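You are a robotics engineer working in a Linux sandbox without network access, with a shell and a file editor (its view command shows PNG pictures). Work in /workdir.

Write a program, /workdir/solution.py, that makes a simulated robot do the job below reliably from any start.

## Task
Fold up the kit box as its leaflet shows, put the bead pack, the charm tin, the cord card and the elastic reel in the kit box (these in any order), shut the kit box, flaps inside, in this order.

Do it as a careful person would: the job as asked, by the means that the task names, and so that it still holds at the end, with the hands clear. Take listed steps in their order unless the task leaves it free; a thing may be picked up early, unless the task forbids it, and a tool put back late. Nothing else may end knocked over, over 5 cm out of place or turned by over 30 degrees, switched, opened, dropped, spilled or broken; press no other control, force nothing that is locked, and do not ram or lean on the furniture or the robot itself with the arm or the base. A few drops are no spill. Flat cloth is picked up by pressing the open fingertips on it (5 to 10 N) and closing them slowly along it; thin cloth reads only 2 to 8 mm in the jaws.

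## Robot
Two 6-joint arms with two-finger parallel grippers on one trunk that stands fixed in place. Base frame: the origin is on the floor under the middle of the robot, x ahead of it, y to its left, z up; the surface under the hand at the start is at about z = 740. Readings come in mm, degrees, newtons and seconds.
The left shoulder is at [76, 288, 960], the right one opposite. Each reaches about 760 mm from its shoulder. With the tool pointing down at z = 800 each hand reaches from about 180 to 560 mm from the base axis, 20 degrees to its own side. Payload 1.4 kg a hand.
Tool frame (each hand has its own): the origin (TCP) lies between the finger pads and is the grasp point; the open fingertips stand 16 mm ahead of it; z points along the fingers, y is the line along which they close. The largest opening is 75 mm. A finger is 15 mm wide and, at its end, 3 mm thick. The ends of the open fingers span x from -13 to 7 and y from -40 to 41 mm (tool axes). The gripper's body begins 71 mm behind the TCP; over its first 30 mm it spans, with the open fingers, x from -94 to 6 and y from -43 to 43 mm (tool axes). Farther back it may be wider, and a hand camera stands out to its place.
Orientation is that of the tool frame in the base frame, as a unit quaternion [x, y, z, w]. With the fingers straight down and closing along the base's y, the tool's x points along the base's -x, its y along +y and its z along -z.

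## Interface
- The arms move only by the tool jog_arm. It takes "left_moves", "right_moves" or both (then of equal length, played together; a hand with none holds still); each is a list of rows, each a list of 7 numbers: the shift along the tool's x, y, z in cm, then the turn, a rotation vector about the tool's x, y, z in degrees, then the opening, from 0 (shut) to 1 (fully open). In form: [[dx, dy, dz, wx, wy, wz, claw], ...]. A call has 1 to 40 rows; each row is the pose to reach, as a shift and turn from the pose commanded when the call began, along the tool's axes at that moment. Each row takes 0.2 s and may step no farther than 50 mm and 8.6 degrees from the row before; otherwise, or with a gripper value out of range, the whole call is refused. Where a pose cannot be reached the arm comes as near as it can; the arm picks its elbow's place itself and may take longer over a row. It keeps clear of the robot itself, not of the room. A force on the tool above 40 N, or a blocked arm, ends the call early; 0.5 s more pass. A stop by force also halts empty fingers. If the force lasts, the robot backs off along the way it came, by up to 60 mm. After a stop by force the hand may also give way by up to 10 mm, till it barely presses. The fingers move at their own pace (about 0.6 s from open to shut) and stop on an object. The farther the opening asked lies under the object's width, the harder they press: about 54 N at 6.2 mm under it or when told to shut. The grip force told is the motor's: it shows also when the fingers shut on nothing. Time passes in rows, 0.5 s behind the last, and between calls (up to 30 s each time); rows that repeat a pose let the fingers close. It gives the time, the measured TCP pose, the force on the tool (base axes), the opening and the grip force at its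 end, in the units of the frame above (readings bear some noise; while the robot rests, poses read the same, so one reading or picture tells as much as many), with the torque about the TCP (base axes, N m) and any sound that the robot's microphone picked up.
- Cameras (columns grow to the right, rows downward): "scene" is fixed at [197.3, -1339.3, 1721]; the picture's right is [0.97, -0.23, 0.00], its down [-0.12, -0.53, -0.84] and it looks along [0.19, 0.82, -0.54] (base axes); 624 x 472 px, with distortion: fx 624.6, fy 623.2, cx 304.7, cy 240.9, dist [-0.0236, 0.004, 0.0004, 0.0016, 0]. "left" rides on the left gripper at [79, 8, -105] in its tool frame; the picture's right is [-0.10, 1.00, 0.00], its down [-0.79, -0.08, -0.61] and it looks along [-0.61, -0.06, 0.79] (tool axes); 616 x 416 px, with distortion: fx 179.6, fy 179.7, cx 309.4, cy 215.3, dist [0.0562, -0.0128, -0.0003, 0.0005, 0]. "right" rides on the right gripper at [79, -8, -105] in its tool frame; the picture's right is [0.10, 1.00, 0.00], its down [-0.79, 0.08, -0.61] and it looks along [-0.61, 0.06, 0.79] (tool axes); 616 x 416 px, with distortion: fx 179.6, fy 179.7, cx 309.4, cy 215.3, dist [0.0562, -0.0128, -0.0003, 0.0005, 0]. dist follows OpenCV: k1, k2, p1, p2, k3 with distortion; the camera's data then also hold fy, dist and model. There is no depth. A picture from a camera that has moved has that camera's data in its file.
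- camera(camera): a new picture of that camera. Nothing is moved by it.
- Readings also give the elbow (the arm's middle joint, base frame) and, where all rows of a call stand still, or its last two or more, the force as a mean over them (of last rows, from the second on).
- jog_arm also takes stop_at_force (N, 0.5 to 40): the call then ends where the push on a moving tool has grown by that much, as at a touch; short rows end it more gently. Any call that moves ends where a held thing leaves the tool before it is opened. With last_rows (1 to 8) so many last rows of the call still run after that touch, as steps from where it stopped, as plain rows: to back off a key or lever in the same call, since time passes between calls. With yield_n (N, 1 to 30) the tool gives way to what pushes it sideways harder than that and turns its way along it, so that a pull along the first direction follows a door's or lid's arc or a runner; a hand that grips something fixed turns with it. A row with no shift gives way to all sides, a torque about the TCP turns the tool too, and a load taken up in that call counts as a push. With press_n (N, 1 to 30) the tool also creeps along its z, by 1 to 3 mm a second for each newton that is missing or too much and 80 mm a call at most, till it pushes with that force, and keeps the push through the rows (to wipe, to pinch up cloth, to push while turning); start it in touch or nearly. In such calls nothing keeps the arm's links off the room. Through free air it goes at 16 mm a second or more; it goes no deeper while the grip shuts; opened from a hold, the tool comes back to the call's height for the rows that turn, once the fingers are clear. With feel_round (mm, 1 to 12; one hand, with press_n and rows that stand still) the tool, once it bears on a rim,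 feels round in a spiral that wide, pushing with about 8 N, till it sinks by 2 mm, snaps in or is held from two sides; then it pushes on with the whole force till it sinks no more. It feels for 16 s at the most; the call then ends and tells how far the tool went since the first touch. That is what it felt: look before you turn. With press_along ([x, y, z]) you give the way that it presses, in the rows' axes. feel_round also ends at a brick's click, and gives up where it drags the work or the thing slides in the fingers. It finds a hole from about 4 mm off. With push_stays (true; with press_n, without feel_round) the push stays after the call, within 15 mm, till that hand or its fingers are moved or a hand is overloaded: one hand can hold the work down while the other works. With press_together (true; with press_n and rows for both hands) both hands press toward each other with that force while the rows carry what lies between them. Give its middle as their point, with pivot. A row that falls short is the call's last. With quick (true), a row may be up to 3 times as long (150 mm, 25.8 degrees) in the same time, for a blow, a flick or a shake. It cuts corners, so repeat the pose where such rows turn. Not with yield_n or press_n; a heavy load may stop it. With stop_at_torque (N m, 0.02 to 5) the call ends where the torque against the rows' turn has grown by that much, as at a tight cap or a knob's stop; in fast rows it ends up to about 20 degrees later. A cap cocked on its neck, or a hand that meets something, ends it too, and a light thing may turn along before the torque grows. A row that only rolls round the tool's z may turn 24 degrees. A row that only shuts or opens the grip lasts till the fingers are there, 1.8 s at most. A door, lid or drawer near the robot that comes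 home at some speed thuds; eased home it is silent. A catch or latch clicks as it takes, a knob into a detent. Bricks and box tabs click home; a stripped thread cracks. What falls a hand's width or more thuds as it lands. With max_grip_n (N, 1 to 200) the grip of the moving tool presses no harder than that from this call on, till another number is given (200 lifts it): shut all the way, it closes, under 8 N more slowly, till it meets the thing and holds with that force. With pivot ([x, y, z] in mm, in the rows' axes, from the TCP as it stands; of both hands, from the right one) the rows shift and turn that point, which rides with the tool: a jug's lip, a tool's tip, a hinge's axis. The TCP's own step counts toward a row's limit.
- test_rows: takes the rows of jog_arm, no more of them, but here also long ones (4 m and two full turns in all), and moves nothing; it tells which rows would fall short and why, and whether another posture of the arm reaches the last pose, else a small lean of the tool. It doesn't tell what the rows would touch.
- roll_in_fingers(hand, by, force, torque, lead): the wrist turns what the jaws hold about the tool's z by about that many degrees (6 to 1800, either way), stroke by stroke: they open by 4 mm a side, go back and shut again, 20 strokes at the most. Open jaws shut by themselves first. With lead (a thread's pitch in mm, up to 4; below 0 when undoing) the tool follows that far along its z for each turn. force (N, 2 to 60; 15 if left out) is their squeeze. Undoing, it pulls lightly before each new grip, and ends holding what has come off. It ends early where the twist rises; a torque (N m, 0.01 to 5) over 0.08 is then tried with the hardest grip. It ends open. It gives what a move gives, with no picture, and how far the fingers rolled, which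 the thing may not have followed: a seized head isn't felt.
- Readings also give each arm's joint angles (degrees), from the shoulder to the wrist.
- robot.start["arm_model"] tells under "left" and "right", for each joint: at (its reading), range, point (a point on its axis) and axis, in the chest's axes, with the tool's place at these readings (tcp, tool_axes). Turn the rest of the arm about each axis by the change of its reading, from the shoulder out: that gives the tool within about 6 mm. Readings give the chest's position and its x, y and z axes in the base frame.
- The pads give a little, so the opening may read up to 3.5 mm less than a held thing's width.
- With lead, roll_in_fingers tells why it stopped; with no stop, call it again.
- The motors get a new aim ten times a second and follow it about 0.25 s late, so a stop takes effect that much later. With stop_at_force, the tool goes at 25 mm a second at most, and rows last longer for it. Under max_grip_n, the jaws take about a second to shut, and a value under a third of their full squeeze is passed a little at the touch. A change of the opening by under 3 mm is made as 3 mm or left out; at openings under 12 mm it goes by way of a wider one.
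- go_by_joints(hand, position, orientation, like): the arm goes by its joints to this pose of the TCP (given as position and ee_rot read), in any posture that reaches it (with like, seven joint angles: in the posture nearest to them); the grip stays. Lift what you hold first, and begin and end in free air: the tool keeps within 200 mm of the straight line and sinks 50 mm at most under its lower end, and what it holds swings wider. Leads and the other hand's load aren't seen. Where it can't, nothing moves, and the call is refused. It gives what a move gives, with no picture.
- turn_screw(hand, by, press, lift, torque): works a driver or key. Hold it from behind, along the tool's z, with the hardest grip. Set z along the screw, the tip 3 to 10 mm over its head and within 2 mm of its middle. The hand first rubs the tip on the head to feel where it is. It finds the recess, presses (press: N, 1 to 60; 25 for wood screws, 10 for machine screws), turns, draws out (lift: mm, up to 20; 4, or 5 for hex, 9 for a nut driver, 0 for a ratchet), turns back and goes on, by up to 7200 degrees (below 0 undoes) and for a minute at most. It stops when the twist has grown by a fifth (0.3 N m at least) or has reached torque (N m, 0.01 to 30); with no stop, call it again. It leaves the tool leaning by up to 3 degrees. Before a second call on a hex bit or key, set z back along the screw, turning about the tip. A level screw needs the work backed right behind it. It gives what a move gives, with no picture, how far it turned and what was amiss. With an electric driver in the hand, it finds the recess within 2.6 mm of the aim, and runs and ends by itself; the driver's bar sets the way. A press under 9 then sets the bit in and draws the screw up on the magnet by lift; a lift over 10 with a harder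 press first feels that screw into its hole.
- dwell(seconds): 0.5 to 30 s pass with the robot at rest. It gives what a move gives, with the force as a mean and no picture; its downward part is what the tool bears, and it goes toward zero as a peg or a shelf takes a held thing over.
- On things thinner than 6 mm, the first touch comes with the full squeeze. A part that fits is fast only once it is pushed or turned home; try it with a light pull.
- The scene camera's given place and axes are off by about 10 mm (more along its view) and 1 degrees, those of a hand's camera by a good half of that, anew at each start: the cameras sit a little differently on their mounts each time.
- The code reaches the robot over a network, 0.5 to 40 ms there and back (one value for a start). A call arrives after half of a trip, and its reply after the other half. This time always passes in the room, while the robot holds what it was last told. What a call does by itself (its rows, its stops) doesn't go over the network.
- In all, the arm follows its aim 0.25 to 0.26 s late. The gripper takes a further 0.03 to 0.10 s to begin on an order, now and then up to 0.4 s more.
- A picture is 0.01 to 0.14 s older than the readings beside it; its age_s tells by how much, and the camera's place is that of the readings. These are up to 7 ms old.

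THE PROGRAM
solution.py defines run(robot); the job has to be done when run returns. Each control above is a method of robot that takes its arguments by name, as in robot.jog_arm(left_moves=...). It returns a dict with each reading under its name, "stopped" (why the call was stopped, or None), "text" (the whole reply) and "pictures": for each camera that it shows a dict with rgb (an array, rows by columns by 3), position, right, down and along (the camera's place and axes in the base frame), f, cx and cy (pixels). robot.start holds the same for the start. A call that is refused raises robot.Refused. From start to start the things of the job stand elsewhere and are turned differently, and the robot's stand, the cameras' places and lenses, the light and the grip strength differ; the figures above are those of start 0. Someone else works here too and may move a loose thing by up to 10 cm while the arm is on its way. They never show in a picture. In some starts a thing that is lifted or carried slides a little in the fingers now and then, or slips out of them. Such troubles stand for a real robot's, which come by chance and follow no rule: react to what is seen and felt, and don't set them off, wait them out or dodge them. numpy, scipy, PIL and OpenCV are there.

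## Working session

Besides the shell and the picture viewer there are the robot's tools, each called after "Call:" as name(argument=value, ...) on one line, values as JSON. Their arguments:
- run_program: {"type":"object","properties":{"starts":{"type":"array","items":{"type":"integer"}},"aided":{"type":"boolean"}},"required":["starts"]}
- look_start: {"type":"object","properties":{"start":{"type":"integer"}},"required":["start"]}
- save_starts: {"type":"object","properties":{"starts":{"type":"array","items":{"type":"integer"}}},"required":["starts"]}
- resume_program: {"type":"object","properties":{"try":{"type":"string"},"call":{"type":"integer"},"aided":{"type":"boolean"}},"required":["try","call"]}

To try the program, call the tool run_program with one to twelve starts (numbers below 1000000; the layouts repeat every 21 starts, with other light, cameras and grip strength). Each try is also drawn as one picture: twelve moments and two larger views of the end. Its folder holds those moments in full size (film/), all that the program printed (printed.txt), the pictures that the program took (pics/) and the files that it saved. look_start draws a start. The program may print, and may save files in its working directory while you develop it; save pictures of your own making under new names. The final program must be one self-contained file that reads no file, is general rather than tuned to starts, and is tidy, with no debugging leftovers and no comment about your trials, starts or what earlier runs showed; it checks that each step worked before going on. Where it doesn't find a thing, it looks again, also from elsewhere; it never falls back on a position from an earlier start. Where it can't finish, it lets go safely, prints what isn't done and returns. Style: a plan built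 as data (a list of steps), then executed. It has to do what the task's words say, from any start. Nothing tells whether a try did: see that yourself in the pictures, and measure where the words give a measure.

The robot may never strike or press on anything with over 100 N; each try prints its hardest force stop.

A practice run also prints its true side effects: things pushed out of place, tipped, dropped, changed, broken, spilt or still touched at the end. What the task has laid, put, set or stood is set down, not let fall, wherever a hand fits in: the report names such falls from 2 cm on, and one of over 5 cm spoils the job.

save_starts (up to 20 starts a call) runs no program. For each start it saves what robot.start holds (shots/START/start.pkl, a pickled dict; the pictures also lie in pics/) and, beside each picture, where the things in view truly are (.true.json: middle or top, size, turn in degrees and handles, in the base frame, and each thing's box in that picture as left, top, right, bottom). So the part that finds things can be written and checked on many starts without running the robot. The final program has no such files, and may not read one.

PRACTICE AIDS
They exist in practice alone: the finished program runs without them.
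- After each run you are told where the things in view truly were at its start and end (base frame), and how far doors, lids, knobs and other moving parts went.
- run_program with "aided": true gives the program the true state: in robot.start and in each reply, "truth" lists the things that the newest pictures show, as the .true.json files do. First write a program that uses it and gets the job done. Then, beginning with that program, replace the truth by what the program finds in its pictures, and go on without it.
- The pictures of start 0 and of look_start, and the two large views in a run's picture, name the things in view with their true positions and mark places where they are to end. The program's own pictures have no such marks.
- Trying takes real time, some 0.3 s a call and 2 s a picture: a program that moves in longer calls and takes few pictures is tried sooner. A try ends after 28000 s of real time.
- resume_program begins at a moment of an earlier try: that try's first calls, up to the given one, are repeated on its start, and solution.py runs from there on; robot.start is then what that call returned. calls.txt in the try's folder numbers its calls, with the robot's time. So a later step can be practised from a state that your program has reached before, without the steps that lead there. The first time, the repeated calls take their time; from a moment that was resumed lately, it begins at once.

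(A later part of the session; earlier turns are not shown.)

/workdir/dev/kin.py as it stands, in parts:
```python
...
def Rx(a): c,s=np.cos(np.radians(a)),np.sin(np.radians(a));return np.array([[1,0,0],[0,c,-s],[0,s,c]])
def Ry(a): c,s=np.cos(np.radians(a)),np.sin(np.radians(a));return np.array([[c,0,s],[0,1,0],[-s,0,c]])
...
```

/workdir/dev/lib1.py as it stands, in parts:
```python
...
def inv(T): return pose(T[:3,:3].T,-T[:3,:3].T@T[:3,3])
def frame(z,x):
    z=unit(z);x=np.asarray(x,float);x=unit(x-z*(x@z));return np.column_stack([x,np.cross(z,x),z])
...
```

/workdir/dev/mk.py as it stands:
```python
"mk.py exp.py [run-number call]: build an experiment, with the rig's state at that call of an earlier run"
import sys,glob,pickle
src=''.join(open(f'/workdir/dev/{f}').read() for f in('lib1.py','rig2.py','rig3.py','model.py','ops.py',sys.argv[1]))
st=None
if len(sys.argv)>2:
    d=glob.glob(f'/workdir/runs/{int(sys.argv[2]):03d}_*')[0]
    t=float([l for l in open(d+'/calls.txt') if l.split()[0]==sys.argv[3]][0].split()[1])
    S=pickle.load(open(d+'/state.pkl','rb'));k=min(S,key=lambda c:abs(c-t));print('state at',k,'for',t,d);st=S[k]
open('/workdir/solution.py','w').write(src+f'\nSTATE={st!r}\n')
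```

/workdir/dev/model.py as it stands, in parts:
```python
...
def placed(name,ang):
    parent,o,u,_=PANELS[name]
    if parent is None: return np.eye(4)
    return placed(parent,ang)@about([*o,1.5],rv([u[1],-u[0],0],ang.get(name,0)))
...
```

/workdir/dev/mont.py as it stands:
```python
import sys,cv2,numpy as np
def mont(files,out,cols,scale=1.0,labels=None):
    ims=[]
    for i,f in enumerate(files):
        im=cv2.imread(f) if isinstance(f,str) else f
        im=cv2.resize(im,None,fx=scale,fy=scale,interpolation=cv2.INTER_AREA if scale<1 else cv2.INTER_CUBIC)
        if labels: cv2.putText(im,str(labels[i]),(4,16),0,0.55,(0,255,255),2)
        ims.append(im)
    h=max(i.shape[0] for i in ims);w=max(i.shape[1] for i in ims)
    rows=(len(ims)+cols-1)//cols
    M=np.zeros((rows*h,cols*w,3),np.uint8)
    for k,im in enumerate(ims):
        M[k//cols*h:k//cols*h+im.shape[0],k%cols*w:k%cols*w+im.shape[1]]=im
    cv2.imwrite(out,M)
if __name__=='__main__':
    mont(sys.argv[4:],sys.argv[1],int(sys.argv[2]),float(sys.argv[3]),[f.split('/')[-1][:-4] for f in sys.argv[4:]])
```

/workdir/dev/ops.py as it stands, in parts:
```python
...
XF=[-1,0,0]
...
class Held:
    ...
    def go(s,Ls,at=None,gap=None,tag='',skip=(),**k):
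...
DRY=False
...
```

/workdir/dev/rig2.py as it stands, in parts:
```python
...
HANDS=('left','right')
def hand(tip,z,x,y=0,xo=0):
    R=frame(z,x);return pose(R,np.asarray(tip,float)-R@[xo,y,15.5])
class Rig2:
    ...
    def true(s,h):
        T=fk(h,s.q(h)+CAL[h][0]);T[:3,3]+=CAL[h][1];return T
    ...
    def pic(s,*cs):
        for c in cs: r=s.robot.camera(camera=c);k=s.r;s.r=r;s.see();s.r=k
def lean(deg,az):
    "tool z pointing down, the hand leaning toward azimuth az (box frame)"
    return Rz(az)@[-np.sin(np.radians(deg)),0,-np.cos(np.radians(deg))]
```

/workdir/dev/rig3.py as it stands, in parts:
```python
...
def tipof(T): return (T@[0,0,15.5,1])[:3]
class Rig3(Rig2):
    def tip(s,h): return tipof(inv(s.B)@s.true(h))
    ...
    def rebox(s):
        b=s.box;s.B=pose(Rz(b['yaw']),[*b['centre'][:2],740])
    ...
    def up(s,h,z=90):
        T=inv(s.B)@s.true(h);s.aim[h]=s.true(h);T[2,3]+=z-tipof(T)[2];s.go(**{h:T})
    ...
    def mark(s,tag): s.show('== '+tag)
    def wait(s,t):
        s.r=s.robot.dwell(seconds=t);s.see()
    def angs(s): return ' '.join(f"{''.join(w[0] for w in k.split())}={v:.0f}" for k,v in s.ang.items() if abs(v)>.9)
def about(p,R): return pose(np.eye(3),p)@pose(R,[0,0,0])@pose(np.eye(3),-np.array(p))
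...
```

View /workdir/runs/040_start19/film.png

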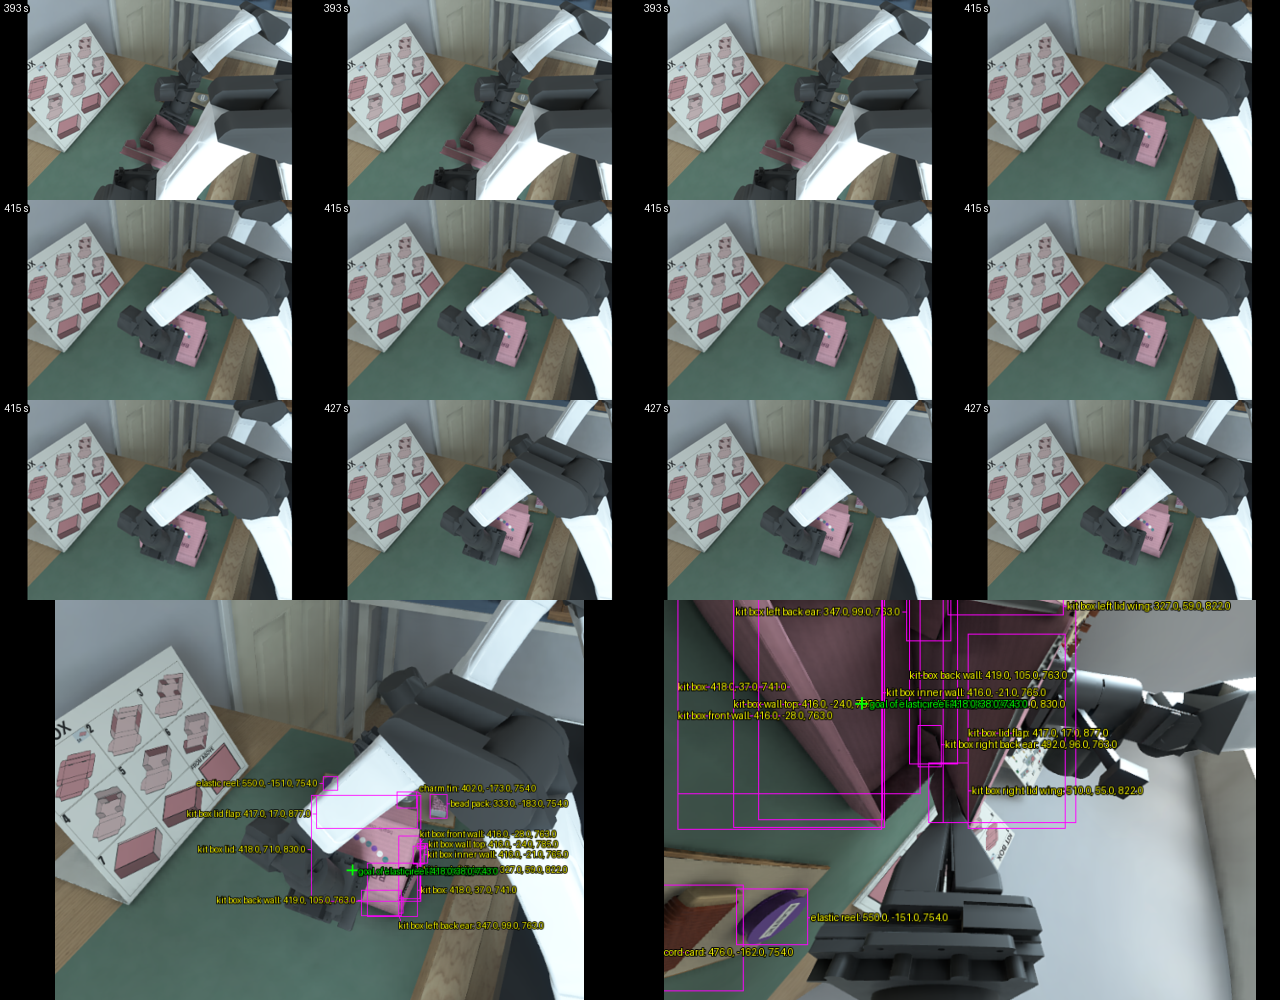

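```bash
cd /workdir; cat > dev/e37.py <<'E'
def run(robot):
    g=Rig3(robot)
    def P(b,l,ln,r,off=0):
        p=(placed('lid',{'back wall':b,'lid':l})@[0,107+r,-off,1])[:3];return hand(p,lean(ln,90),X,xo=7)
    def rep(t):
        g.pic('right') if not DRY else 0;print(t,'L',g.tip('left'),'R',g.tip('right'),F['left'],F['right'],' '.join(a for a in g.angs().split() if a.split('=')[0] in('bw','l','lf','llw')),(inv(g.B)@[*g.box['centre'],1])[:3],g.box['yaw'],g.box['tilt'])
    F={h:np.zeros(3) for h in HANDS}
    def servo(n=1,k=.15,**G):
        for i in range(n):
            g.go(**G,F=F,mm=5,hold=1)
            for h in G: F[h]=np.clip(F[h]+k*(tipof(G[h])-g.tip(h))*[.3,1,1],-12,12)
    RR=frame(lean(60,270),XF)@Ry(-22);Q=lambda z,y=-45:hand([0,y,z],RR[:,2],RR[:,0],xo=7)
    F['left']=np.array([0,-1.2,-2.]);servo(2,left=P(90,63,35,54));rep('eased')
    F['right']=np.array([0,0,1.5]);servo(2,right=Q(53));rep('lifted')
    g.go(right=[Q(60,-75),Q(66,-100)],mm=10,F=F);rep('left it');g.rebox()
    RR=frame(lean(25,270),XF)@Ry(-15)
    servo(3,right=Q(53,-96));rep('behind');g.mark('behind')
    L=inv(g.B)@g.true('left');sg=180-g.ang['lid']-g.ang['back wall']
    LL=lambda s:about([0,64,44.5],Rx(sg-s))@L
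    servo(2,left=LL(22));rep('22')
    for y in(-80,-72,-64,-58,-53,-53):
        servo(1,right=Q(53,y),left=LL(22));rep(f'sweep {y}')
    g.mark('swept')
    for s in(18,14,10,8):
        servo(1,right=Q(53,-53),left=LL(s));rep(f'down {s}')
    g.mark('in')
    F['right'][1]=0;servo(1,right=Q(55,-70));rep('back')
    g.go(right=Q(90,-75));g.go(right=Q(90,-35))
    for z,f in((60,3),(52,5),(45,8),(45,14)):
        g.go(right=Q(z,-38),F=dict(right=[0,-1,-f]),hold=3,mm=5);rep(f'press {f}')
    g.mark('pressed')
    g.up('left',110);rep('left off');g.up('right',100);rep('right off');g.wait(20);rep('later');g.wait(30);rep('later');g.pic('left')
E
python3 dev/mk.py e37.py 37 267
```

```text
state at 414.6 for 414.6 /workdir/runs/037_start19
```

Call:
resume_program(try="037_start19", call=267, aided=true)

```text
start 19: the program ran to its end; ended at 502 s after 56 calls; force stops 0; side effects: kit box lid is still touched; kit box flap is still touched; picture: runs/041_start19/film.png
truly, at the start (base frame, mm): kit box middle [462.0, 67.0, 741.0], turned -93.0 degrees; bead pack middle [333.0, -183.0, 754.0], turned -81.0 degrees; kit box inside top [464.0, 67.0, 743.0], turned -93.0 degrees; charm tin middle [402.0, -173.0, 754.0], turned -81.0 degrees; cord card middle [476.0, -162.0, 754.0], turned -81.0 degrees; elastic reel middle [550.0, -151.0, 754.0], turned -81.0 degrees; beige goods board middle [442.0, -167.0, 743.0], turned -81.0 degrees; kit box inner wall middle [327.0, 74.0, 741.0], turned to 0.0 degrees (shut 90.0, open 0.0); kit box wall top middle [351.0, 73.0, 741.0], turned to -0.0 degrees (shut 90.0, open 0.0); kit box front wall middle [376.0, 72.0, 741.0], turned to -0.0 degrees (shut 90.0, open 0.0); kit box right front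 ear middle [367.0, -46.0, 741.0], turned to -0.0 degrees (shut 90.0, open 0.0); kit box left front ear middle [381.0, 190.0, 741.0], turned to -0.0 degrees (shut 90.0, open 0.0); kit box right side middle [455.0, -51.0, 741.0], turned to 0.0 degrees (shut 90.0, open 0.0); kit box left side middle [469.0, 185.0, 741.0], turned to 0.0 degrees (shut 90.0, open 0.0); kit box right back ear middle [540.0, -56.0, 741.0], turned to 0.0 degrees (shut 90.0, open 0.0); kit box back wall middle [548.0, 62.0, 741.0], turned to -0.0 degrees (shut 90.0, open 0.0)
truly, at the end (base frame, mm): kit box middle [421.0, 71.0, 741.0], turned 1.0 degrees; bead pack middle [333.0, -183.0, 754.0], turned -81.0 degrees; charm tin middle [402.0, -173.0, 754.0], turned -81.0 degrees; cord card middle [476.0, -162.0, 754.0], turned -81.0 degrees; elastic reel middle [550.0, -151.0, 754.0], turned -81.0 degrees; kit box lid flap middle [422.0, 17.0, 841.0], turned to -13.0 degrees (shut 90.0, open 0.0); kit box lid middle [420.0, 85.0, 808.0], turned to 72.5 degrees (shut 90.0, open 0.0); kit box wall top middle [422.0, 10.0, 785.0], turned to 83.2 degrees (shut 90.0, open 0.0); kit box inner wall middle [422.0, 14.0, 764.0], turned to 95.8 degrees (shut 90.0, open 0.0); kit box front wall middle [422.0, 6.0, 763.0], turned to 89.3 degrees (shut 90.0, open 0.0); kit box left front ear middle [352.0, 9.0, 763.0], turned to 89.5 degrees (shut 90.0, open 0.0); kit box back wall middle [419.0, 137.0, 763.0], turned to 84.1 degrees (shut 90.0, open 0.0); kit box left lid wing middle [329.0, 75.0, 794.0], turned to 91.1 degrees (shut 90.0, open 0.0); kit box right lid wing middle [513.0, 78.0, 794.0], turned to 88.5 degrees (shut 90.0, open 0.0); kit box left back ear middle [347.0, 131.0, 763.0],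 turned to 89.2 degrees (shut 90.0, open 0.0); kit box left side middle [324.0, 69.0, 763.0], turned to 90.2 degrees (shut 90.0, open 0.0)
truly, parts that move: kit box inner wall turns from 90 (shut) to 0 (open) degrees: 0 at the start, 0 to 99.2 on the way, 95.8 at the end; kit box wall top turns from 90 (shut) to 0 (open) degrees: -0 at the start, -0 to 83.2 on the way, 83.2 at the end; kit box front wall turns from 90 (shut) to 0 (open) degrees: -0 at the start, -0 to 90.6 on the way, 89.3 at the end; kit box right front ear turns from 90 (shut) to 0 (open) degrees: -0 at the start, -0 to -0 on the way, -0 at the end; kit box left front ear turns from 90 (shut) to 0 (open) degrees: -0 at the start, -0 to 89.6 on the way, 89.5 at the end; kit box right side turns from 90 (shut) to 0 (open) degrees: 0 at the start, 0 to 89.6 on the way, 89.6 at the end; kit box left side turns from 90 (shut) to 0 (open) degrees: 0 at the start, 0 to 90.2 on the way, 90.2 at the end; kit box right back ear turns from 90 (shut) to 0 (open) degrees: 0 at the start, 0 to 90.1 on the way, 90.1 at the end
.1  50.6] [ 0.1  0.2 -3. ] [-0.6  2.   3.9] bw=90 llw=92 l=68 lf=59 [1. 0. 1.] 0.0 0
sweep -53 L [-3.4 21.2 66.5] R [  8.2 -61.2  52.1] [ 0.1 -0.1 -3.4] [-0.6  3.1  4.3] bw=88 llw=92 l=67 lf=68 [1. 0. 1.] 0.0 0
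sweep -53 L [-3.3 21.6 66.9] R [  8.3 -59.   53.3] [ 0.1 -0.4 -3.8] [-0.7  3.9  4.5] bw=87 llw=92 l=66 lf=71 [1. 0. 1.] 0.0 0
== swept t434 | iw=99 wt=80 fw=89 rfe=90 lfe=90 rs=89 ls=90 rbe=90 bw=87 lbe=89 llw=92 rlw=90 l=66 lf=71 | [1. 0. 1.] 0.0 
down 18 L [-3.3 22.  66.5] R [  7.9 -57.3  53.9] [ 0.1 -0.9 -4.7] [-0.8  4.5  4.6] bw=86 llw=92 l=67 lf=73 [0. 0. 1.] 0.0 0
down 14 L [-3.  21.5 65.8] R [  7.9 -58.3  52.9] [ 0.1 -1.5 -5.9] [-0.8  5.1  4.9] bw=87 llw=92 l=66 lf=72 [0. 0. 1.] 0.0 0
down 10 L [-3.1 20.8 65.2] R [  7.6 -58.9  52.1] [ 0.1 -2.2 -7.5] [-0.8  5.9  5.3] bw=88 llw=92 l=66 lf=72 [0. 0. 1.] 0.0 0
down 8 L [-3.5 20.  64.4] R [  7.5 -60.   51. ] [ 0.1 -2.8 -9.3] [-0.9  6.8  5.8] bw=89 llw=92 l=66 lf=71 [0. 0. 1.] 0.0 0
== in t438 | iw=99 wt=80 fw=89 rfe=90 lfe=90 rs=89 ls=90 rbe=90 bw=89 lbe=90 llw=92 rlw=90 l=66 lf=71 | [0. 0. 1.] 0.0 
back L [-3.6 17.  60.3] R [  7.6 -75.6  56.6] [ 0.1 -2.8 -9.3] [-0.9  0.7  5.8] bw=91 llw=92 l=70 lf=36 [0. 0. 1.] 0.0 0
  HANDS CLOSE (np.float64(-9.103023994956935), (np.int64(8), np.int64(5)))
  HANDS CLOSE (np.float64(-7.501845555718532), (np.int64(8), np.int64(5)))
press 3 L [-4.6 16.7 49.2] R [  2.9 -48.5  52. ] [ 0.1 -2.8 -9.3] [-0.9  0.7  5.8] bw=90 llw=92 l=86 lf=25 [-1. -1.  1.] 0.0 0
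press 5 L [-5.1 17.4 48.5] R [  2.4 -47.7  48.6] [ 0.1 -2.8 -9.3] [-0.9  0.7  5.8] bw=89 llw=92 l=89 lf=12 [-1.  0.  1.] 0.0 0
press 8 L [-5.3 17.4 48.3] R [  1.9 -46.9  43. ] [ 0.1 -2.8 -9.3] [-0.9  0.7  5.8] bw=88 llw=92 l=92 lf=-35 [-1.  0.  1.] 0.0 0
press 14 L [-5.5 17.4 48.1] R [  0.5 -46.1  36.5] [ 0.1 -2.8 -9.3] [-0.9  0.7  5.8] bw=87 llw=92 l=95 lf=-60 [0. 0. 1.] 0.0 0
== pressed t448 | iw=98 wt=81 fw=89 rfe=90 lfe=90 rs=89 ls=90 rbe=90 bw=87 lbe=89 llw=92 rlw=89 l=95 lf=-60 | [0. 0. 1.] 0.0 
left off L [ -7.6  17.7 109.4] R [  0.5 -46.   36.3] [ 0.1 -2.8 -9.3] [-0.9  0.7  5.8] bw=87 llw=91 l=96 lf=-60 [0. 0. 1.] 0.0 0
right off L [ -7.5  17.6 109.6] R [ -1.3 -48.7  90.7] [ 0.1 -2.8 -9.3] [-0.9  0.7  5.8] bw=84 llw=91 l=74 lf=-13 [-1. -9.  1.] 1.0 0
later L [ -6.5  17.2 111.3] R [ -0.7 -48.   92.8] [ 0.1 -2.8 -9.3] [-0.9  0.7  5.8] bw=84 llw=91 l=73 lf=-13 [-1. -9.  1.] 1.0 0
later L [ -5.6  16.5 112.7] R [ -0.  -47.1  94.8] [ 0.1 -2.8 -9.3] [-0.9  0.7  5.8] bw=84 llw=91 l=72 lf=-13 [-1. -9.  1.] 1.0 0
```

```bash
cd /workdir; cat runs/041*/printed.txt | cut -c1-200
```

```text
eased L [-1.1 21.1 66.7] R [  4.4 -46.8  40.7] [ 0.1 -0.8 -2.3] [0. 0. 0.] bw=91 llw=92 l=64 lf=48 [2. 0. 1.] 1.0 0
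lifted L [-1.4 20.9 66.9] R [  5.3 -49.   54. ] [ 0.1 -0.8 -2.3] [0.1 0.7 2.1] bw=91 llw=92 l=64 lf=48 [2. 0. 1.] 0.0 0
left it L [-1.4 20.9 66.9] R [   6.6 -103.2   68.7] [ 0.1 -0.8 -2.3] [0.1 0.7 2.1] bw=91 llw=92 l=64 lf=47 [2. 0. 1.] 0.0 0
behind L [-3.5 20.9 66.8] R [ 10.  -95.4  53.3] [ 0.1 -0.8 -2.3] [-0.2 -0.2  2.4] bw=91 llw=92 l=64 lf=47 [0. 0. 1.] 0.0 0
== behind t425 | iw=99 wt=80 fw=89 rfe=90 lfe=90 rs=89 ls=90 rbe=90 bw=91 lbe=90 llw=92 rlw=90 l=64 lf=47 | [0. 0. 1.] 0.0 
22 L [-3.6 18.  65. ] R [  9.9 -95.3  53.3] [ 0.1 -0.3 -2.5] [-0.2 -0.2  2.4] bw=91 llw=92 l=67 lf=47 [1. 0. 1.] 0.0 0
sweep -80 L [-3.5 18.  64.9] R [  8.9 -80.8  53.1] [ 0.1 -0.1 -2.6] [-0.3 -0.2  2.7] bw=91 llw=92 l=67 lf=47 [1. 0. 1.] 0.0 0
sweep -72 L [-3.3 18.2 64.8] R [  8.8 -73.   53.5] [ 0.1  0.1 -2.8] [-0.4 -0.2  2.8] bw=91 llw=92 l=67 lf=48 [1. 0. 1.] 0.0 0
sweep -64 L [-3.3 19.3 65. ] R [  8.4 -70.   51.5] [ 0.1  0.2 -2.9] [-0.5  0.6  3.3] bw=90 llw=92 l=67 lf=55 [1. 0. 1.] 0.0 0
sweep -58 L [-3.2 19.5 65. ] R [  8.5 -68.1  50.6] [ 0.1  0.2 -3. ] [-0.6  2.   3.9] bw=90 llw=92 l=68 lf=59 [1. 0. 1.] 0.0 0
sweep -53 L [-3.4 21.2 66.5] R [  8.2 -61.2  52.1] [ 0.1 -0.1 -3.4] [-0.6  3.1  4.3] bw=88 llw=92 l=67 lf=68 [1. 0. 1.] 0.0 0
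sweep -53 L [-3.3 21.6 66.9] R [  8.3 -59.   53.3] [ 0.1 -0.4 -3.8] [-0.7  3.9  4.5] bw=87 llw=92 l=66 lf=71 [1. 0. 1.] 0.0 0
== swept t434 | iw=99 wt=80 fw=89 rfe=90 lfe=90 rs=89 ls=90 rbe=90 bw=87 lbe=89 llw=92 rlw=90 l=66 lf=71 | [1. 0. 1.] 0.0 
down 18 L [-3.3 22.  66.5] R [  7.9 -57.3  53.9] [ 0.1 -0.9 -4.7] [-0.8  4.5  4.6] bw=86 llw=92 l=67 lf=73 [0. 0. 1.] 0.0 0
down 14 L [-3.  21.5 65.8] R [  7.9 -58.3  52.9] [ 0.1 -1.5 -5.9] [-0.8  5.1  4.9] bw=87 llw=92 l=66 lf=72 [0. 0. 1.] 0.0 0
down 10 L [-3.1 20.8 65.2] R [  7.6 -58.9  52.1] [ 0.1 -2.2 -7.5] [-0.8  5.9  5.3] bw=88 llw=92 l=66 lf=72 [0. 0. 1.] 0.0 0
down 8 L [-3.5 20.  64.4] R [  7.5 -60.   51. ] [ 0.1 -2.8 -9.3] [-0.9  6.8  5.8] bw=89 llw=92 l=66 lf=71 [0. 0. 1.] 0.0 0
== in t438 | iw=99 wt=80 fw=89 rfe=90 lfe=90 rs=89 ls=90 rbe=90 bw=89 lbe=90 llw=92 rlw=90 l=66 lf=71 | [0. 0. 1.] 0.0 
back L [-3.6 17.  60.3] R [  7.6 -75.6  56.6] [ 0.1 -2.8 -9.3] [-0.9  0.7  5.8] bw=91 llw=92 l=70 lf=36 [0. 0. 1.] 0.0 0
  HANDS CLOSE (np.float64(-9.103023994956935), (np.int64(8), np.int64(5)))
  HANDS CLOSE (np.float64(-7.501845555718532), (np.int64(8), np.int64(5)))
press 3 L [-4.6 16.7 49.2] R [  2.9 -48.5  52. ] [ 0.1 -2.8 -9.3] [-0.9  0.7  5.8] bw=90 llw=92 l=86 lf=25 [-1. -1.  1.] 0.0 0
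press 5 L [-5.1 17.4 48.5] R [  2.4 -47.7  48.6] [ 0.1 -2.8 -9.3] [-0.9  0.7  5.8] bw=89 llw=92 l=89 lf=12 [-1.  0.  1.] 0.0 0
press 8 L [-5.3 17.4 48.3] R [  1.9 -46.9  43. ] [ 0.1 -2.8 -9.3] [-0.9  0.7  5.8] bw=88 llw=92 l=92 lf=-35 [-1.  0.  1.] 0.0 0
press 14 L [-5.5 17.4 48.1] R [  0.5 -46.1  36.5] [ 0.1 -2.8 -9.3] [-0.9  0.7  5.8] bw=87 llw=92 l=95 lf=-60 [0. 0. 1.] 0.0 0
== pressed t448 | iw=98 wt=81 fw=89 rfe=90 lfe=90 rs=89 ls=90 rbe=90 bw=87 lbe=89 llw=92 rlw=89 l=95 lf=-60 | [0. 0. 1.] 0.0 
left off L [ -7.6  17.7 109.4] R [  0.5 -46.   36.3] [ 0.1 -2.8 -9.3] [-0.9  0.7  5.8] bw=87 llw=91 l=96 lf=-60 [0. 0. 1.] 0.0 0
right off L [ -7.5  17.6 109.6] R [ -1.3 -48.7  90.7] [ 0.1 -2.8 -9.3] [-0.9  0.7  5.8] bw=84 llw=91 l=74 lf=-13 [-1. -9.  1.] 1.0 0
later L [ -6.5  17.2 111.3] R [ -0.7 -48.   92.8] [ 0.1 -2.8 -9.3] [-0.9  0.7  5.8] bw=84 llw=91 l=73 lf=-13 [-1. -9.  1.] 1.0 0
later L [ -5.6  16.5 112.7] R [ -0.  -47.1  94.8] [ 0.1 -2.8 -9.3] [-0.9  0.7  5.8] bw=84 llw=91 l=72 lf=-13 [-1. -9.  1.] 1.0 0
```

```bash
cd /workdir
cat > dev/e38.py <<'E'
def run(robot):
    t0=time.time();g=Rig3(robot)
    def P(b,l,ln,r,off=0):
        p=(placed('lid',{'back wall':b,'lid':l})@[0,107+r,-off,1])[:3];return hand(p,lean(ln,90),X,xo=7)
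    def rep(t):
        t1=time.time();print(t,f'w{t1-t0:.0f}','L',g.tip('left'),'R',g.tip('right'),F['left'],F['right'],' '.join(a for a in g.angs().split() if a.split('=')[0] in('bw','l','lf')),(inv(g.B)@[*g.box['centre'],1])[:2],g.box['yaw'],g.box['tilt'] or '')
    F={h:np.zeros(3) for h in HANDS}
    def servo(n=1,k=.17,**G):
        for i in range(n):
            g.go(**G,F=F,mm=5,hold=1)
            for h in G: F[h]=np.clip(F[h]+k*(tipof(G[h])-g.tip(h))*[.3,1,1.5],-12,12)
    RR=frame(lean(60,270),XF)@Ry(-22);Q=lambda z,y=-45:hand([0,y,z],RR[:,2],RR[:,0],xo=7)
    F['left']=np.array([0,-1.2,-2.]);servo(2,left=P(90,63,35,54));rep('eased')
    F['right']=np.array([0,0,1.5]);servo(2,right=Q(53));rep('lifted')
    g.go(right=[Q(60,-75),Q(66,-100)],mm=10,F=F);g.pic('right');rep('left it');g.rebox()
    RR=frame(lean(13,270),XF)@Ry(-15)
    L=inv(g.B)@g.true('left');sg=180-g.ang['lid']-g.ang['back wall']
    LL=lambda s:about([0,64,44.5],Rx(sg-s))@L
    servo(3,right=Q(59,-94),left=LL(20));g.pic('right');rep('behind');g.mark('behind')
    for y,z,s in((-78,59,20),(-72,56,20),(-66,53,21),(-60,51,22),(-55,50,22),(-53,49.5,22),(-53,49.5,22),(-53,49.5,21)):
        servo(1,right=Q(z,y),left=LL(s));g.pic('right');rep(f'sweep {y}')
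    if g.ang['lid flap']<92 and not DRY: return
    g.mark('swept')
    for s in(18,14,11):
        servo(1,right=Q(50,-54),left=LL(s));g.pic('right');rep(f'down {s}')
    g.mark('in')
    F['right'][1]=0;servo(1,right=Q(53,-72));g.pic('right');rep('back')
    if g.ang['lid flap']<75 and not DRY: return
    for s in(5,0): servo(1,left=LL(s));rep(f'down {s}')
    F['left']=np.array([0,-3,-12.]);g.go(left=LL(0),F=F,hold=4);g.pic('right');rep('pressed')
    F['left']=np.zeros(3);g.go(left=LL(0),F=F,hold=2);g.up('left',110);g.pic('right');rep('left off');g.wait(10);g.pic('right');rep('later');g.mark('end')
E
python3 dev/mk.py e38.py 37 267
```

```text
state at 414.6 for 414.6 /workdir/runs/037_start19
```

Call:
resume_program(try="037_start19", call=267, aided=true)

```text
start 19: the program ran to its end; ended at 434 s after 26 calls; force stops 0; side effects: kit box lid is still touched; kit box flap is still touched; picture: runs/042_start19/film.png
truly, at the start (base frame, mm): kit box middle [462.0, 67.0, 741.0], turned -93.0 degrees; bead pack middle [333.0, -183.0, 754.0], turned -81.0 degrees; kit box inside top [464.0, 67.0, 743.0], turned -93.0 degrees; charm tin middle [402.0, -173.0, 754.0], turned -81.0 degrees; cord card middle [476.0, -162.0, 754.0], turned -81.0 degrees; elastic reel middle [550.0, -151.0, 754.0], turned -81.0 degrees; beige goods board middle [442.0, -167.0, 743.0], turned -81.0 degrees; kit box inner wall middle [327.0, 74.0, 741.0], turned to 0.0 degrees (shut 90.0, open 0.0); kit box wall top middle [351.0, 73.0, 741.0], turned to -0.0 degrees (shut 90.0, open 0.0); kit box front wall middle [376.0, 72.0, 741.0], turned to -0.0 degrees (shut 90.0, open 0.0); kit box right front ear middle [367.0, -46.0, 741.0], turned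 to -0.0 degrees (shut 90.0, open 0.0); kit box left front ear middle [381.0, 190.0, 741.0], turned to -0.0 degrees (shut 90.0, open 0.0); kit box right side middle [455.0, -51.0, 741.0], turned to 0.0 degrees (shut 90.0, open 0.0); kit box left side middle [469.0, 185.0, 741.0], turned to 0.0 degrees (shut 90.0, open 0.0); kit box right back ear middle [540.0, -56.0, 741.0], turned to 0.0 degrees (shut 90.0, open 0.0); kit box back wall middle [548.0, 62.0, 741.0], turned to -0.0 degrees (shut 90.0, open 0.0)
truly, at the end (base frame, mm): kit box middle [422.0, 80.0, 741.0], turned 0.0 degrees; bead pack middle [333.0, -183.0, 754.0], turned -81.0 degrees; charm tin middle [402.0, -173.0, 754.0], turned -81.0 degrees; cord card middle [476.0, -162.0, 754.0], turned -81.0 degrees; elastic reel middle [550.0, -151.0, 754.0], turned -81.0 degrees; kit box lid flap middle [423.0, 32.0, 822.0], turned to 87.5 degrees (shut 90.0, open 0.0); kit box lid middle [422.0, 93.0, 811.0], turned to 66.9 degrees (shut 90.0, open 0.0); kit box wall top middle [423.0, 19.0, 785.0], turned to 79.8 degrees (shut 90.0, open 0.0); kit box inner wall middle [423.0, 23.0, 765.0], turned to 99.1 degrees (shut 90.0, open 0.0); kit box front wall middle [423.0, 16.0, 763.0], turned to 89.4 degrees (shut 90.0, open 0.0); kit box back wall middle [422.0, 145.0, 763.0], turned to 86.8 degrees (shut 90.0, open 0.0); kit box left front ear middle [354.0, 19.0, 763.0], turned to 89.6 degrees (shut 90.0, open 0.0); kit box left back ear middle [350.0, 140.0, 763.0], turned to 89.3 degrees (shut 90.0, open 0.0); kit box left lid wing middle [331.0, 83.0, 798.0], turned to 92.5 degrees (shut 90.0, open 0.0); kit box right lid wing middle [514.0, 85.0, 798.0], turned to 89.8 degrees (shut 90.0, open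 0.0); kit box left side middle [326.0, 79.0, 763.0], turned to 90.2 degrees (shut 90.0, open 0.0)
truly, parts that move: kit box inner wall turns from 90 (shut) to 0 (open) degrees: 0 at the start, 0 to 99.2 on the way, 99.1 at the end; kit box wall top turns from 90 (shut) to 0 (open) degrees: -0 at the start, -0 to 79.8 on the way, 79.8 at the end; kit box front wall turns from 90 (shut) to 0 (open) degrees: -0 at the start, -0 to 90.6 on the way, 89.4 at the end; kit box right front ear turns from 90 (shut) to 0 (open) degrees: -0 at the start, -0 to -0 on the way, -0 at the end; kit box left front ear turns from 90 (shut) to 0 (open) degrees: -0 at the start, -0 to 89.6 on the way, 89.6 at the end; kit box right side turns from 90 (shut) to 0 (open) degrees: 0 at the start, 0 to 0 on the way, 0 at the end; kit box left side turns from 90 (shut) to 0 (open) degrees: 0 at the start, 0 to 90.2 on the way, 90.2 at the end; kit box right back ear turns from 90 (shut) to 0 (open) degrees: 0 at the start, 0 to 90.1 on the way, 90.1 at the end
eased w10 L [-1.  21.1 65.8] R [  4.4 -46.8  40.7] [ 0.1 -0.8 -2.2] [0. 0. 0.] bw=91 l=65 lf=48 [2. 0.] 1.0 
lifted w22 L [-1.2 20.9 66.2] R [  5.3 -50.   51.9] [ 0.1 -0.8 -2.2] [0.1 0.8 3.2] bw=91 l=65 lf=46 [2. 0.] 0.0 
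left it w34 L [-1.4 20.9 66.7] R [   6.8 -100.8   73.3] [ 0.1 -0.8 -2.2] [0.1 0.8 3.2] bw=91 l=64 lf=44 [2. 0.] 0.0 
behind w55 L [-3.5 17.8 63.7] R [ 11.  -92.6  59.9] [ 0.1 -0.2 -3.1] [-0.5 -0.8  2.6] bw=91 l=69 lf=44 [1. 0.] 1.0 
== behind t425 | iw=99 wt=80 fw=89 rfe=90 lfe=90 rs=89 ls=90 rbe=90 bw=91 lbe=90 llw=92 rlw=90 l=69 lf=44 | [1. 0. 1.] 1.0 
sweep -78 w64 L [-3.4 18.2 63.5] R [  9.  -80.7  57.9] [ 0.1 -0.  -3.3] [-0.6 -0.4  3.3] bw=91 l=69 lf=44 [1. 0.] 1.0 
sweep -72 w71 L [-3.1 18.8 63.4] R [  8.8 -78.2  56.3] [ 0.1  0.  -3.4] [-0.7  0.6  3.7] bw=90 l=69 lf=46 [1. 0.] 0.0 
sweep -66 w79 L [-2.7 21.  64.3] R [  8.5 -73.4  54.2] [ 0.1 -0.2 -3.6] [-0.8  1.8  3.9] bw=89 l=69 lf=56 [1. 0.] 0.0 
sweep -60 w88 L [-3.7 21.8 64.9] R [  8.3 -65.9  53.3] [ 0.1 -0.6 -3.7] [-0.9  2.8  3.7] bw=87 l=69 lf=68 [1. 0.] 0.0 
sweep -55 w96 L [-3.7 22.  65.1] R [  8.1 -61.2  50.7] [ 0.1 -1.  -3.9] [-0.9  3.7  4. ] bw=86 l=69 lf=77 [1. 0.] 0.0 
sweep -53 w103 L [-3.8 21.9 65.1] R [  8.2 -59.7  50.3] [ 0.1 -1.3 -4.1] [-1.   4.8  4.3] bw=86 l=69 lf=80 [1. 0.] 0.0 
sweep -53 w111 L [-4.  21.9 66.1] R [  7.9 -56.   51.1] [ 0.2 -1.7 -4.5] [-1.1  5.2  4.3] bw=87 l=67 lf=86 [0. 0.] 0.0 
sweep -53 w117 L [-3.9 22.1 66.3] R [  8.  -54.6  52. ] [ 0.2 -2.2 -5.2] [-1.1  5.5  4.1] bw=87 l=67 lf=88 [0. 0.] 0.0
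```

```bash
cd /workdir; cat runs/042*/printed.txt | cut -c1-200 | head -12
```

```text
eased w10 L [-1.  21.1 65.8] R [  4.4 -46.8  40.7] [ 0.1 -0.8 -2.2] [0. 0. 0.] bw=91 l=65 lf=48 [2. 0.] 1.0 
lifted w22 L [-1.2 20.9 66.2] R [  5.3 -50.   51.9] [ 0.1 -0.8 -2.2] [0.1 0.8 3.2] bw=91 l=65 lf=46 [2. 0.] 0.0 
left it w34 L [-1.4 20.9 66.7] R [   6.8 -100.8   73.3] [ 0.1 -0.8 -2.2] [0.1 0.8 3.2] bw=91 l=64 lf=44 [2. 0.] 0.0 
behind w55 L [-3.5 17.8 63.7] R [ 11.  -92.6  59.9] [ 0.1 -0.2 -3.1] [-0.5 -0.8  2.6] bw=91 l=69 lf=44 [1. 0.] 1.0 
== behind t425 | iw=99 wt=80 fw=89 rfe=90 lfe=90 rs=89 ls=90 rbe=90 bw=91 lbe=90 llw=92 rlw=90 l=69 lf=44 | [1. 0. 1.] 1.0 
sweep -78 w64 L [-3.4 18.2 63.5] R [  9.  -80.7  57.9] [ 0.1 -0.  -3.3] [-0.6 -0.4  3.3] bw=91 l=69 lf=44 [1. 0.] 1.0 
sweep -72 w71 L [-3.1 18.8 63.4] R [  8.8 -78.2  56.3] [ 0.1  0.  -3.4] [-0.7  0.6  3.7] bw=90 l=69 lf=46 [1. 0.] 0.0 
sweep -66 w79 L [-2.7 21.  64.3] R [  8.5 -73.4  54.2] [ 0.1 -0.2 -3.6] [-0.8  1.8  3.9] bw=89 l=69 lf=56 [1. 0.] 0.0 
sweep -60 w88 L [-3.7 21.8 64.9] R [  8.3 -65.9  53.3] [ 0.1 -0.6 -3.7] [-0.9  2.8  3.7] bw=87 l=69 lf=68 [1. 0.] 0.0 
sweep -55 w96 L [-3.7 22.  65.1] R [  8.1 -61.2  50.7] [ 0.1 -1.  -3.9] [-0.9  3.7  4. ] bw=86 l=69 lf=77 [1. 0.] 0.0 
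sweep -53 w103 L [-3.8 21.9 65.1] R [  8.2 -59.7  50.3] [ 0.1 -1.3 -4.1] [-1.   4.8  4.3] bw=86 l=69 lf=80 [1. 0.] 0.0 
sweep -53 w111 L [-4.  21.9 66.1] R [  7.9 -56.   51.1] [ 0.2 -1.7 -4.5] [-1.1  5.2  4.3] bw=87 l=67 lf=86 [0. 0.] 0.0 
```

```bash
cd /workdir; tail -4 runs/042*/calls.txt; cat > dev/e39.py <<'E'
def run(robot):
    t0=time.time();g=Rig3(robot)
    def rep(t):
        t1=time.time();print(t,f'w{t1-t0:.0f}','L',g.tip('left'),'R',g.tip('right'),F['left'],F['right'],' '.join(a for a in g.angs().split() if a.split('=')[0] in('bw','l','lf')),(inv(g.B)@[*g.box['centre'],1])[:2],g.box['yaw'],g.box['tilt'] or '')
    F={'left':np.array([0,-2.2,-5.2]),'right':np.array([-1.1,5.5,4.1])}
    def servo(n=1,k=.2,**G):
        for i in range(n):
            g.go(**G,F=F,mm=5)
            for h in G: F[h]=np.clip(F[h]+k*(tipof(G[h])-g.tip(h))*[.3,1,1.5],-14,14)
    RR=frame(lean(13,270),XF)@Ry(-15);Q=lambda z,y=-45:hand([4,y,z],RR[:,2],RR[:,0],xo=7)
    L=inv(g.B)@g.true('left');sg=26
    LL=lambda s:about([0,64,44.5],Rx(sg-s))@L
    servo(3,right=Q(51,-49),left=LL(21));g.pic('right');rep('further')
    for s in(17,13,10,10):
        servo(1,right=Q(51,-51),left=LL(s));g.pic('right');rep(f'down {s}')
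    g.mark('in')
    if 180-g.ang['lid']-g.ang['back wall']>15 and not DRY: return
    F['right'][1]=0;servo(1,right=Q(54,-72));g.pic('right');rep('back')
    if g.ang['lid flap']<75 and not DRY: return
    for s in(3,): servo(1,left=LL(s));rep(f'down {s}')
    F['left']=np.array([0,-3,-13.]);g.go(left=LL(0),F=F,hold=3);g.pic('right');rep('pressed')
    F['left']=np.zeros(3);g.go(left=LL(0),F=F,hold=1);g.up('left',110);g.pic('right');rep('left off');g.wait(5);g.pic('right');rep('later');g.mark('end')
E
python3 dev/mk.py e39.py 42 $(grep jog_arm runs/042*/calls.txt | tail -1 | cut -d' ' -f1)
```

```text
290 433.4 s jog_arm
291 433.4 s camera
292 434.4 s jog_arm
293 434.4 s camera
state at 434.4 for 434.4 /workdir/runs/042_start19
```

Call:
resume_program(try="042_start19", call=292, aided=true)

```text
start 19: the program ran to its end; ended at 451 s after 22 calls; force stops 0; side effects: none; picture: runs/043_start19/film.png
truly, at the start (base frame, mm): kit box middle [462.0, 67.0, 741.0], turned -93.0 degrees; bead pack middle [333.0, -183.0, 754.0], turned -81.0 degrees; kit box inside top [464.0, 67.0, 743.0], turned -93.0 degrees; charm tin middle [402.0, -173.0, 754.0], turned -81.0 degrees; cord card middle [476.0, -162.0, 754.0], turned -81.0 degrees; elastic reel middle [550.0, -151.0, 754.0], turned -81.0 degrees; beige goods board middle [442.0, -167.0, 743.0], turned -81.0 degrees; kit box inner wall middle [327.0, 74.0, 741.0], turned to 0.0 degrees (shut 90.0, open 0.0); kit box wall top middle [351.0, 73.0, 741.0], turned to -0.0 degrees (shut 90.0, open 0.0); kit box front wall middle [376.0, 72.0, 741.0], turned to -0.0 degrees (shut 90.0, open 0.0); kit box right front ear middle [367.0, -46.0, 741.0], turned to -0.0 degrees (shut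 90.0, open 0.0); kit box left front ear middle [381.0, 190.0, 741.0], turned to -0.0 degrees (shut 90.0, open 0.0); kit box right side middle [455.0, -51.0, 741.0], turned to 0.0 degrees (shut 90.0, open 0.0); kit box left side middle [469.0, 185.0, 741.0], turned to 0.0 degrees (shut 90.0, open 0.0); kit box right back ear middle [540.0, -56.0, 741.0], turned to 0.0 degrees (shut 90.0, open 0.0); kit box back wall middle [548.0, 62.0, 741.0], turned to -0.0 degrees (shut 90.0, open 0.0)
truly, at the end (base frame, mm): bead pack middle [333.0, -183.0, 754.0], turned -81.0 degrees; kit box inside top [420.0, 85.0, 743.0], turned 1.0 degrees; charm tin middle [402.0, -173.0, 754.0], turned -81.0 degrees; cord card middle [476.0, -162.0, 754.0], turned -81.0 degrees; elastic reel middle [550.0, -151.0, 754.0], turned -81.0 degrees; kit box wall top middle [420.0, 23.0, 785.0], turned to 79.8 degrees (shut 90.0, open 0.0); kit box front wall middle [421.0, 19.0, 763.0], turned to 89.4 degrees (shut 90.0, open 0.0); kit box inner wall middle [420.0, 26.0, 765.0], turned to 99.1 degrees (shut 90.0, open 0.0); kit box lid flap middle [420.0, 31.0, 761.0], turned to 83.6 degrees (shut 90.0, open 0.0); kit box lid middle [419.0, 91.0, 781.0], turned to 95.9 degrees (shut 90.0, open 0.0); kit box back wall middle [419.0, 149.0, 763.0], turned to 87.3 degrees (shut 90.0, open 0.0); kit box right lid wing middle [512.0, 90.0, 765.0], turned to 89.2 degrees (shut 90.0, open 0.0); kit box right side middle [516.0, 85.0, 763.0], turned to 89.7 degrees (shut 90.0, open 0.0); kit box left lid wing middle [328.0, 87.0, 765.0], turned to 91.9 degrees (shut 90.0, open 0.0); kit box left side middle [323.0, 82.0, 763.0], turned to 90.2 degrees (shut 90.0, open 0.0); beige goods board middle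 [442.0, -167.0, 743.0], turned -81.0 degrees
truly, parts that move: kit box inner wall turns from 90 (shut) to 0 (open) degrees: 0 at the start, 0 to 99.2 on the way, 99.1 at the end; kit box wall top turns from 90 (shut) to 0 (open) degrees: -0 at the start, -0 to 79.8 on the way, 79.8 at the end; kit box front wall turns from 90 (shut) to 0 (open) degrees: -0 at the start, -0 to 90.6 on the way, 89.4 at the end; kit box right front ear turns from 90 (shut) to 0 (open) degrees: -0 at the start, -0 to -0 on the way, -0 at the end; kit box left front ear turns from 90 (shut) to 0 (open) degrees: -0 at the start, -0 to 89.6 on the way, 89.6 at the end; kit box right side turns from 90 (shut) to 0 (open) degrees: 0 at the start, 0 to 89.7 on the way, 89.7 at the end; kit box left side turns from 90 (shut) to 0 (open) degrees: 0 at the start, 0 to 90.2 on the way, 90.2 at the end; kit box right back ear turns from 90 (shut) to 0 (open) degrees: 0 at the start, 0 to 90.1 on the way, 90.1 at the end
further w15 L [-3.8 22.9 66.4] R [  7.6 -51.2  53.1] [-0.  -3.5 -9.1] [-0.6  6.7  4. ] bw=87 l=66 lf=93 [0. 0.] 0.0 
down 17 w20 L [-4.1 21.3 65.5] R [  6.8 -52.7  51.9] [ -0.   -4.  -10.9] [-0.3  6.9  4.3] bw=88 l=66 lf=93 [0. 0.] 0.0 
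down 13 w24 L [-4.3 18.6 64. ] R [  5.7 -53.4  50.2] [ -0.   -4.  -13.3] [-0.   7.3  5. ] bw=91 l=64 lf=97 [-1.  0.] 0.0 
down 10 w30 L [-6.8 19.  53.3] R [  0.7 -49.4  51. ] [  0.1  -4.3 -13.1] [0.6 6.9 5.5] bw=88 l=81 lf=96 [-2.  2.] 1.0 
down 10 w37 L [-7.  21.4 48.4] R [ -0.2 -47.2  52.3] [  0.3  -5.  -11.6] [1.2 6.1 5.7] bw=87 l=89 lf=90 [-2.  4.] 1.0 
== in t440 | iw=99 wt=80 fw=89 rfe=90 lfe=90 rs=89 ls=90 rbe=90 bw=87 lbe=89 llw=92 rlw=89 l=89 lf=90 | [-2.  4.  1.] 1.0 
back w43 L [-7.  20.8 43.9] R [ 22.7 -64.8  70.4] [  0.3  -5.  -11.6] [ 0.5 -1.5  1.3] bw=87 l=94 lf=85 [-2.  4.] 1.0 
  HANDS CLOSE (np.float64(-2.357603926809979), (np.int64(8), np.int64(5)))
down 3 w47 L [-7.8 16.9 42. ] R [ 22.7 -64.9  70.3] [ 0.6 -5.  -9.7] [ 0.5 -1.5  1.3] bw=91 l=93 lf=88 [-2.  4.] 1.0 
  HANDS CLOSE (np.float64(-11.343209744369581), (np.int64(8), np.int64(5)))
pressed w53 L [-7.5 17.7 41. ] R [ 22.6 -65.9  69.9] [  0.  -3. -13.] [ 0.5 -1.5  1.3] bw=91 l=93 lf=88 [-2.  4.] 1.0 
  HANDS CLOSE (np.float64(-11.343209744369581), (np.int64(8), np.int64(5)))
  HANDS CLOSE (np.float64(4.947124670080882), (np.int64(8), np.int64(5)))
left off w62 L [ -8.6  16.2 110.9] R [ 22.7 -66.   69.9] [0. 0. 0.] [ 0.5 -1.5  1.3] bw=87 l=96 lf=84 [-2.  4.] 1.0 
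later w75 L [ -8.2  15.8 111.4] R [ 22.7 -66.2  70. ] [0. 0. 0.] [ 0.5 -1.5  1.3] bw=87 l=96 lf=84 [-2.  4.] 1.0 
== end t451 | iw=99 wt=80 fw=89 rfe=90 lfe=90 rs=90 ls=90 rbe=90 bw=87 lbe=89 llw=92 rlw=89 l=96 lf=84 | [-2.  4.  1.] 1.0
```

```bash
cd /workdir
ls runs/043*/film runs/043*/pics | tr '\n' ' '; python3 dev/mont.py v/a.png 3 0.7 $(ls runs/043*/film/*.png | sed -n '7p;9p;12p') $(ls runs/043*/pics/*.png | sed -n '1p;4p;9p')
```

```text
runs/043_start19/film: 00_414s.png 01_414s.png 02_414s.png 03_436s.png 04_436s.png 05_436s.png 06_436s.png 07_436s.png 08_436s.png 09_451s.png 10_451s.png 11_451s.png  runs/043_start19/pics: 355_right.json 355_right.png 357_right.json 357_right.png 359_right.json 359_right.png 361_right.json 361_right.png 363_right.json 363_right.png 365_right.json 365_right.png 368_right.json 368_right.png 371_right.json 371_right.png 373_right.json 373_right.png 
```

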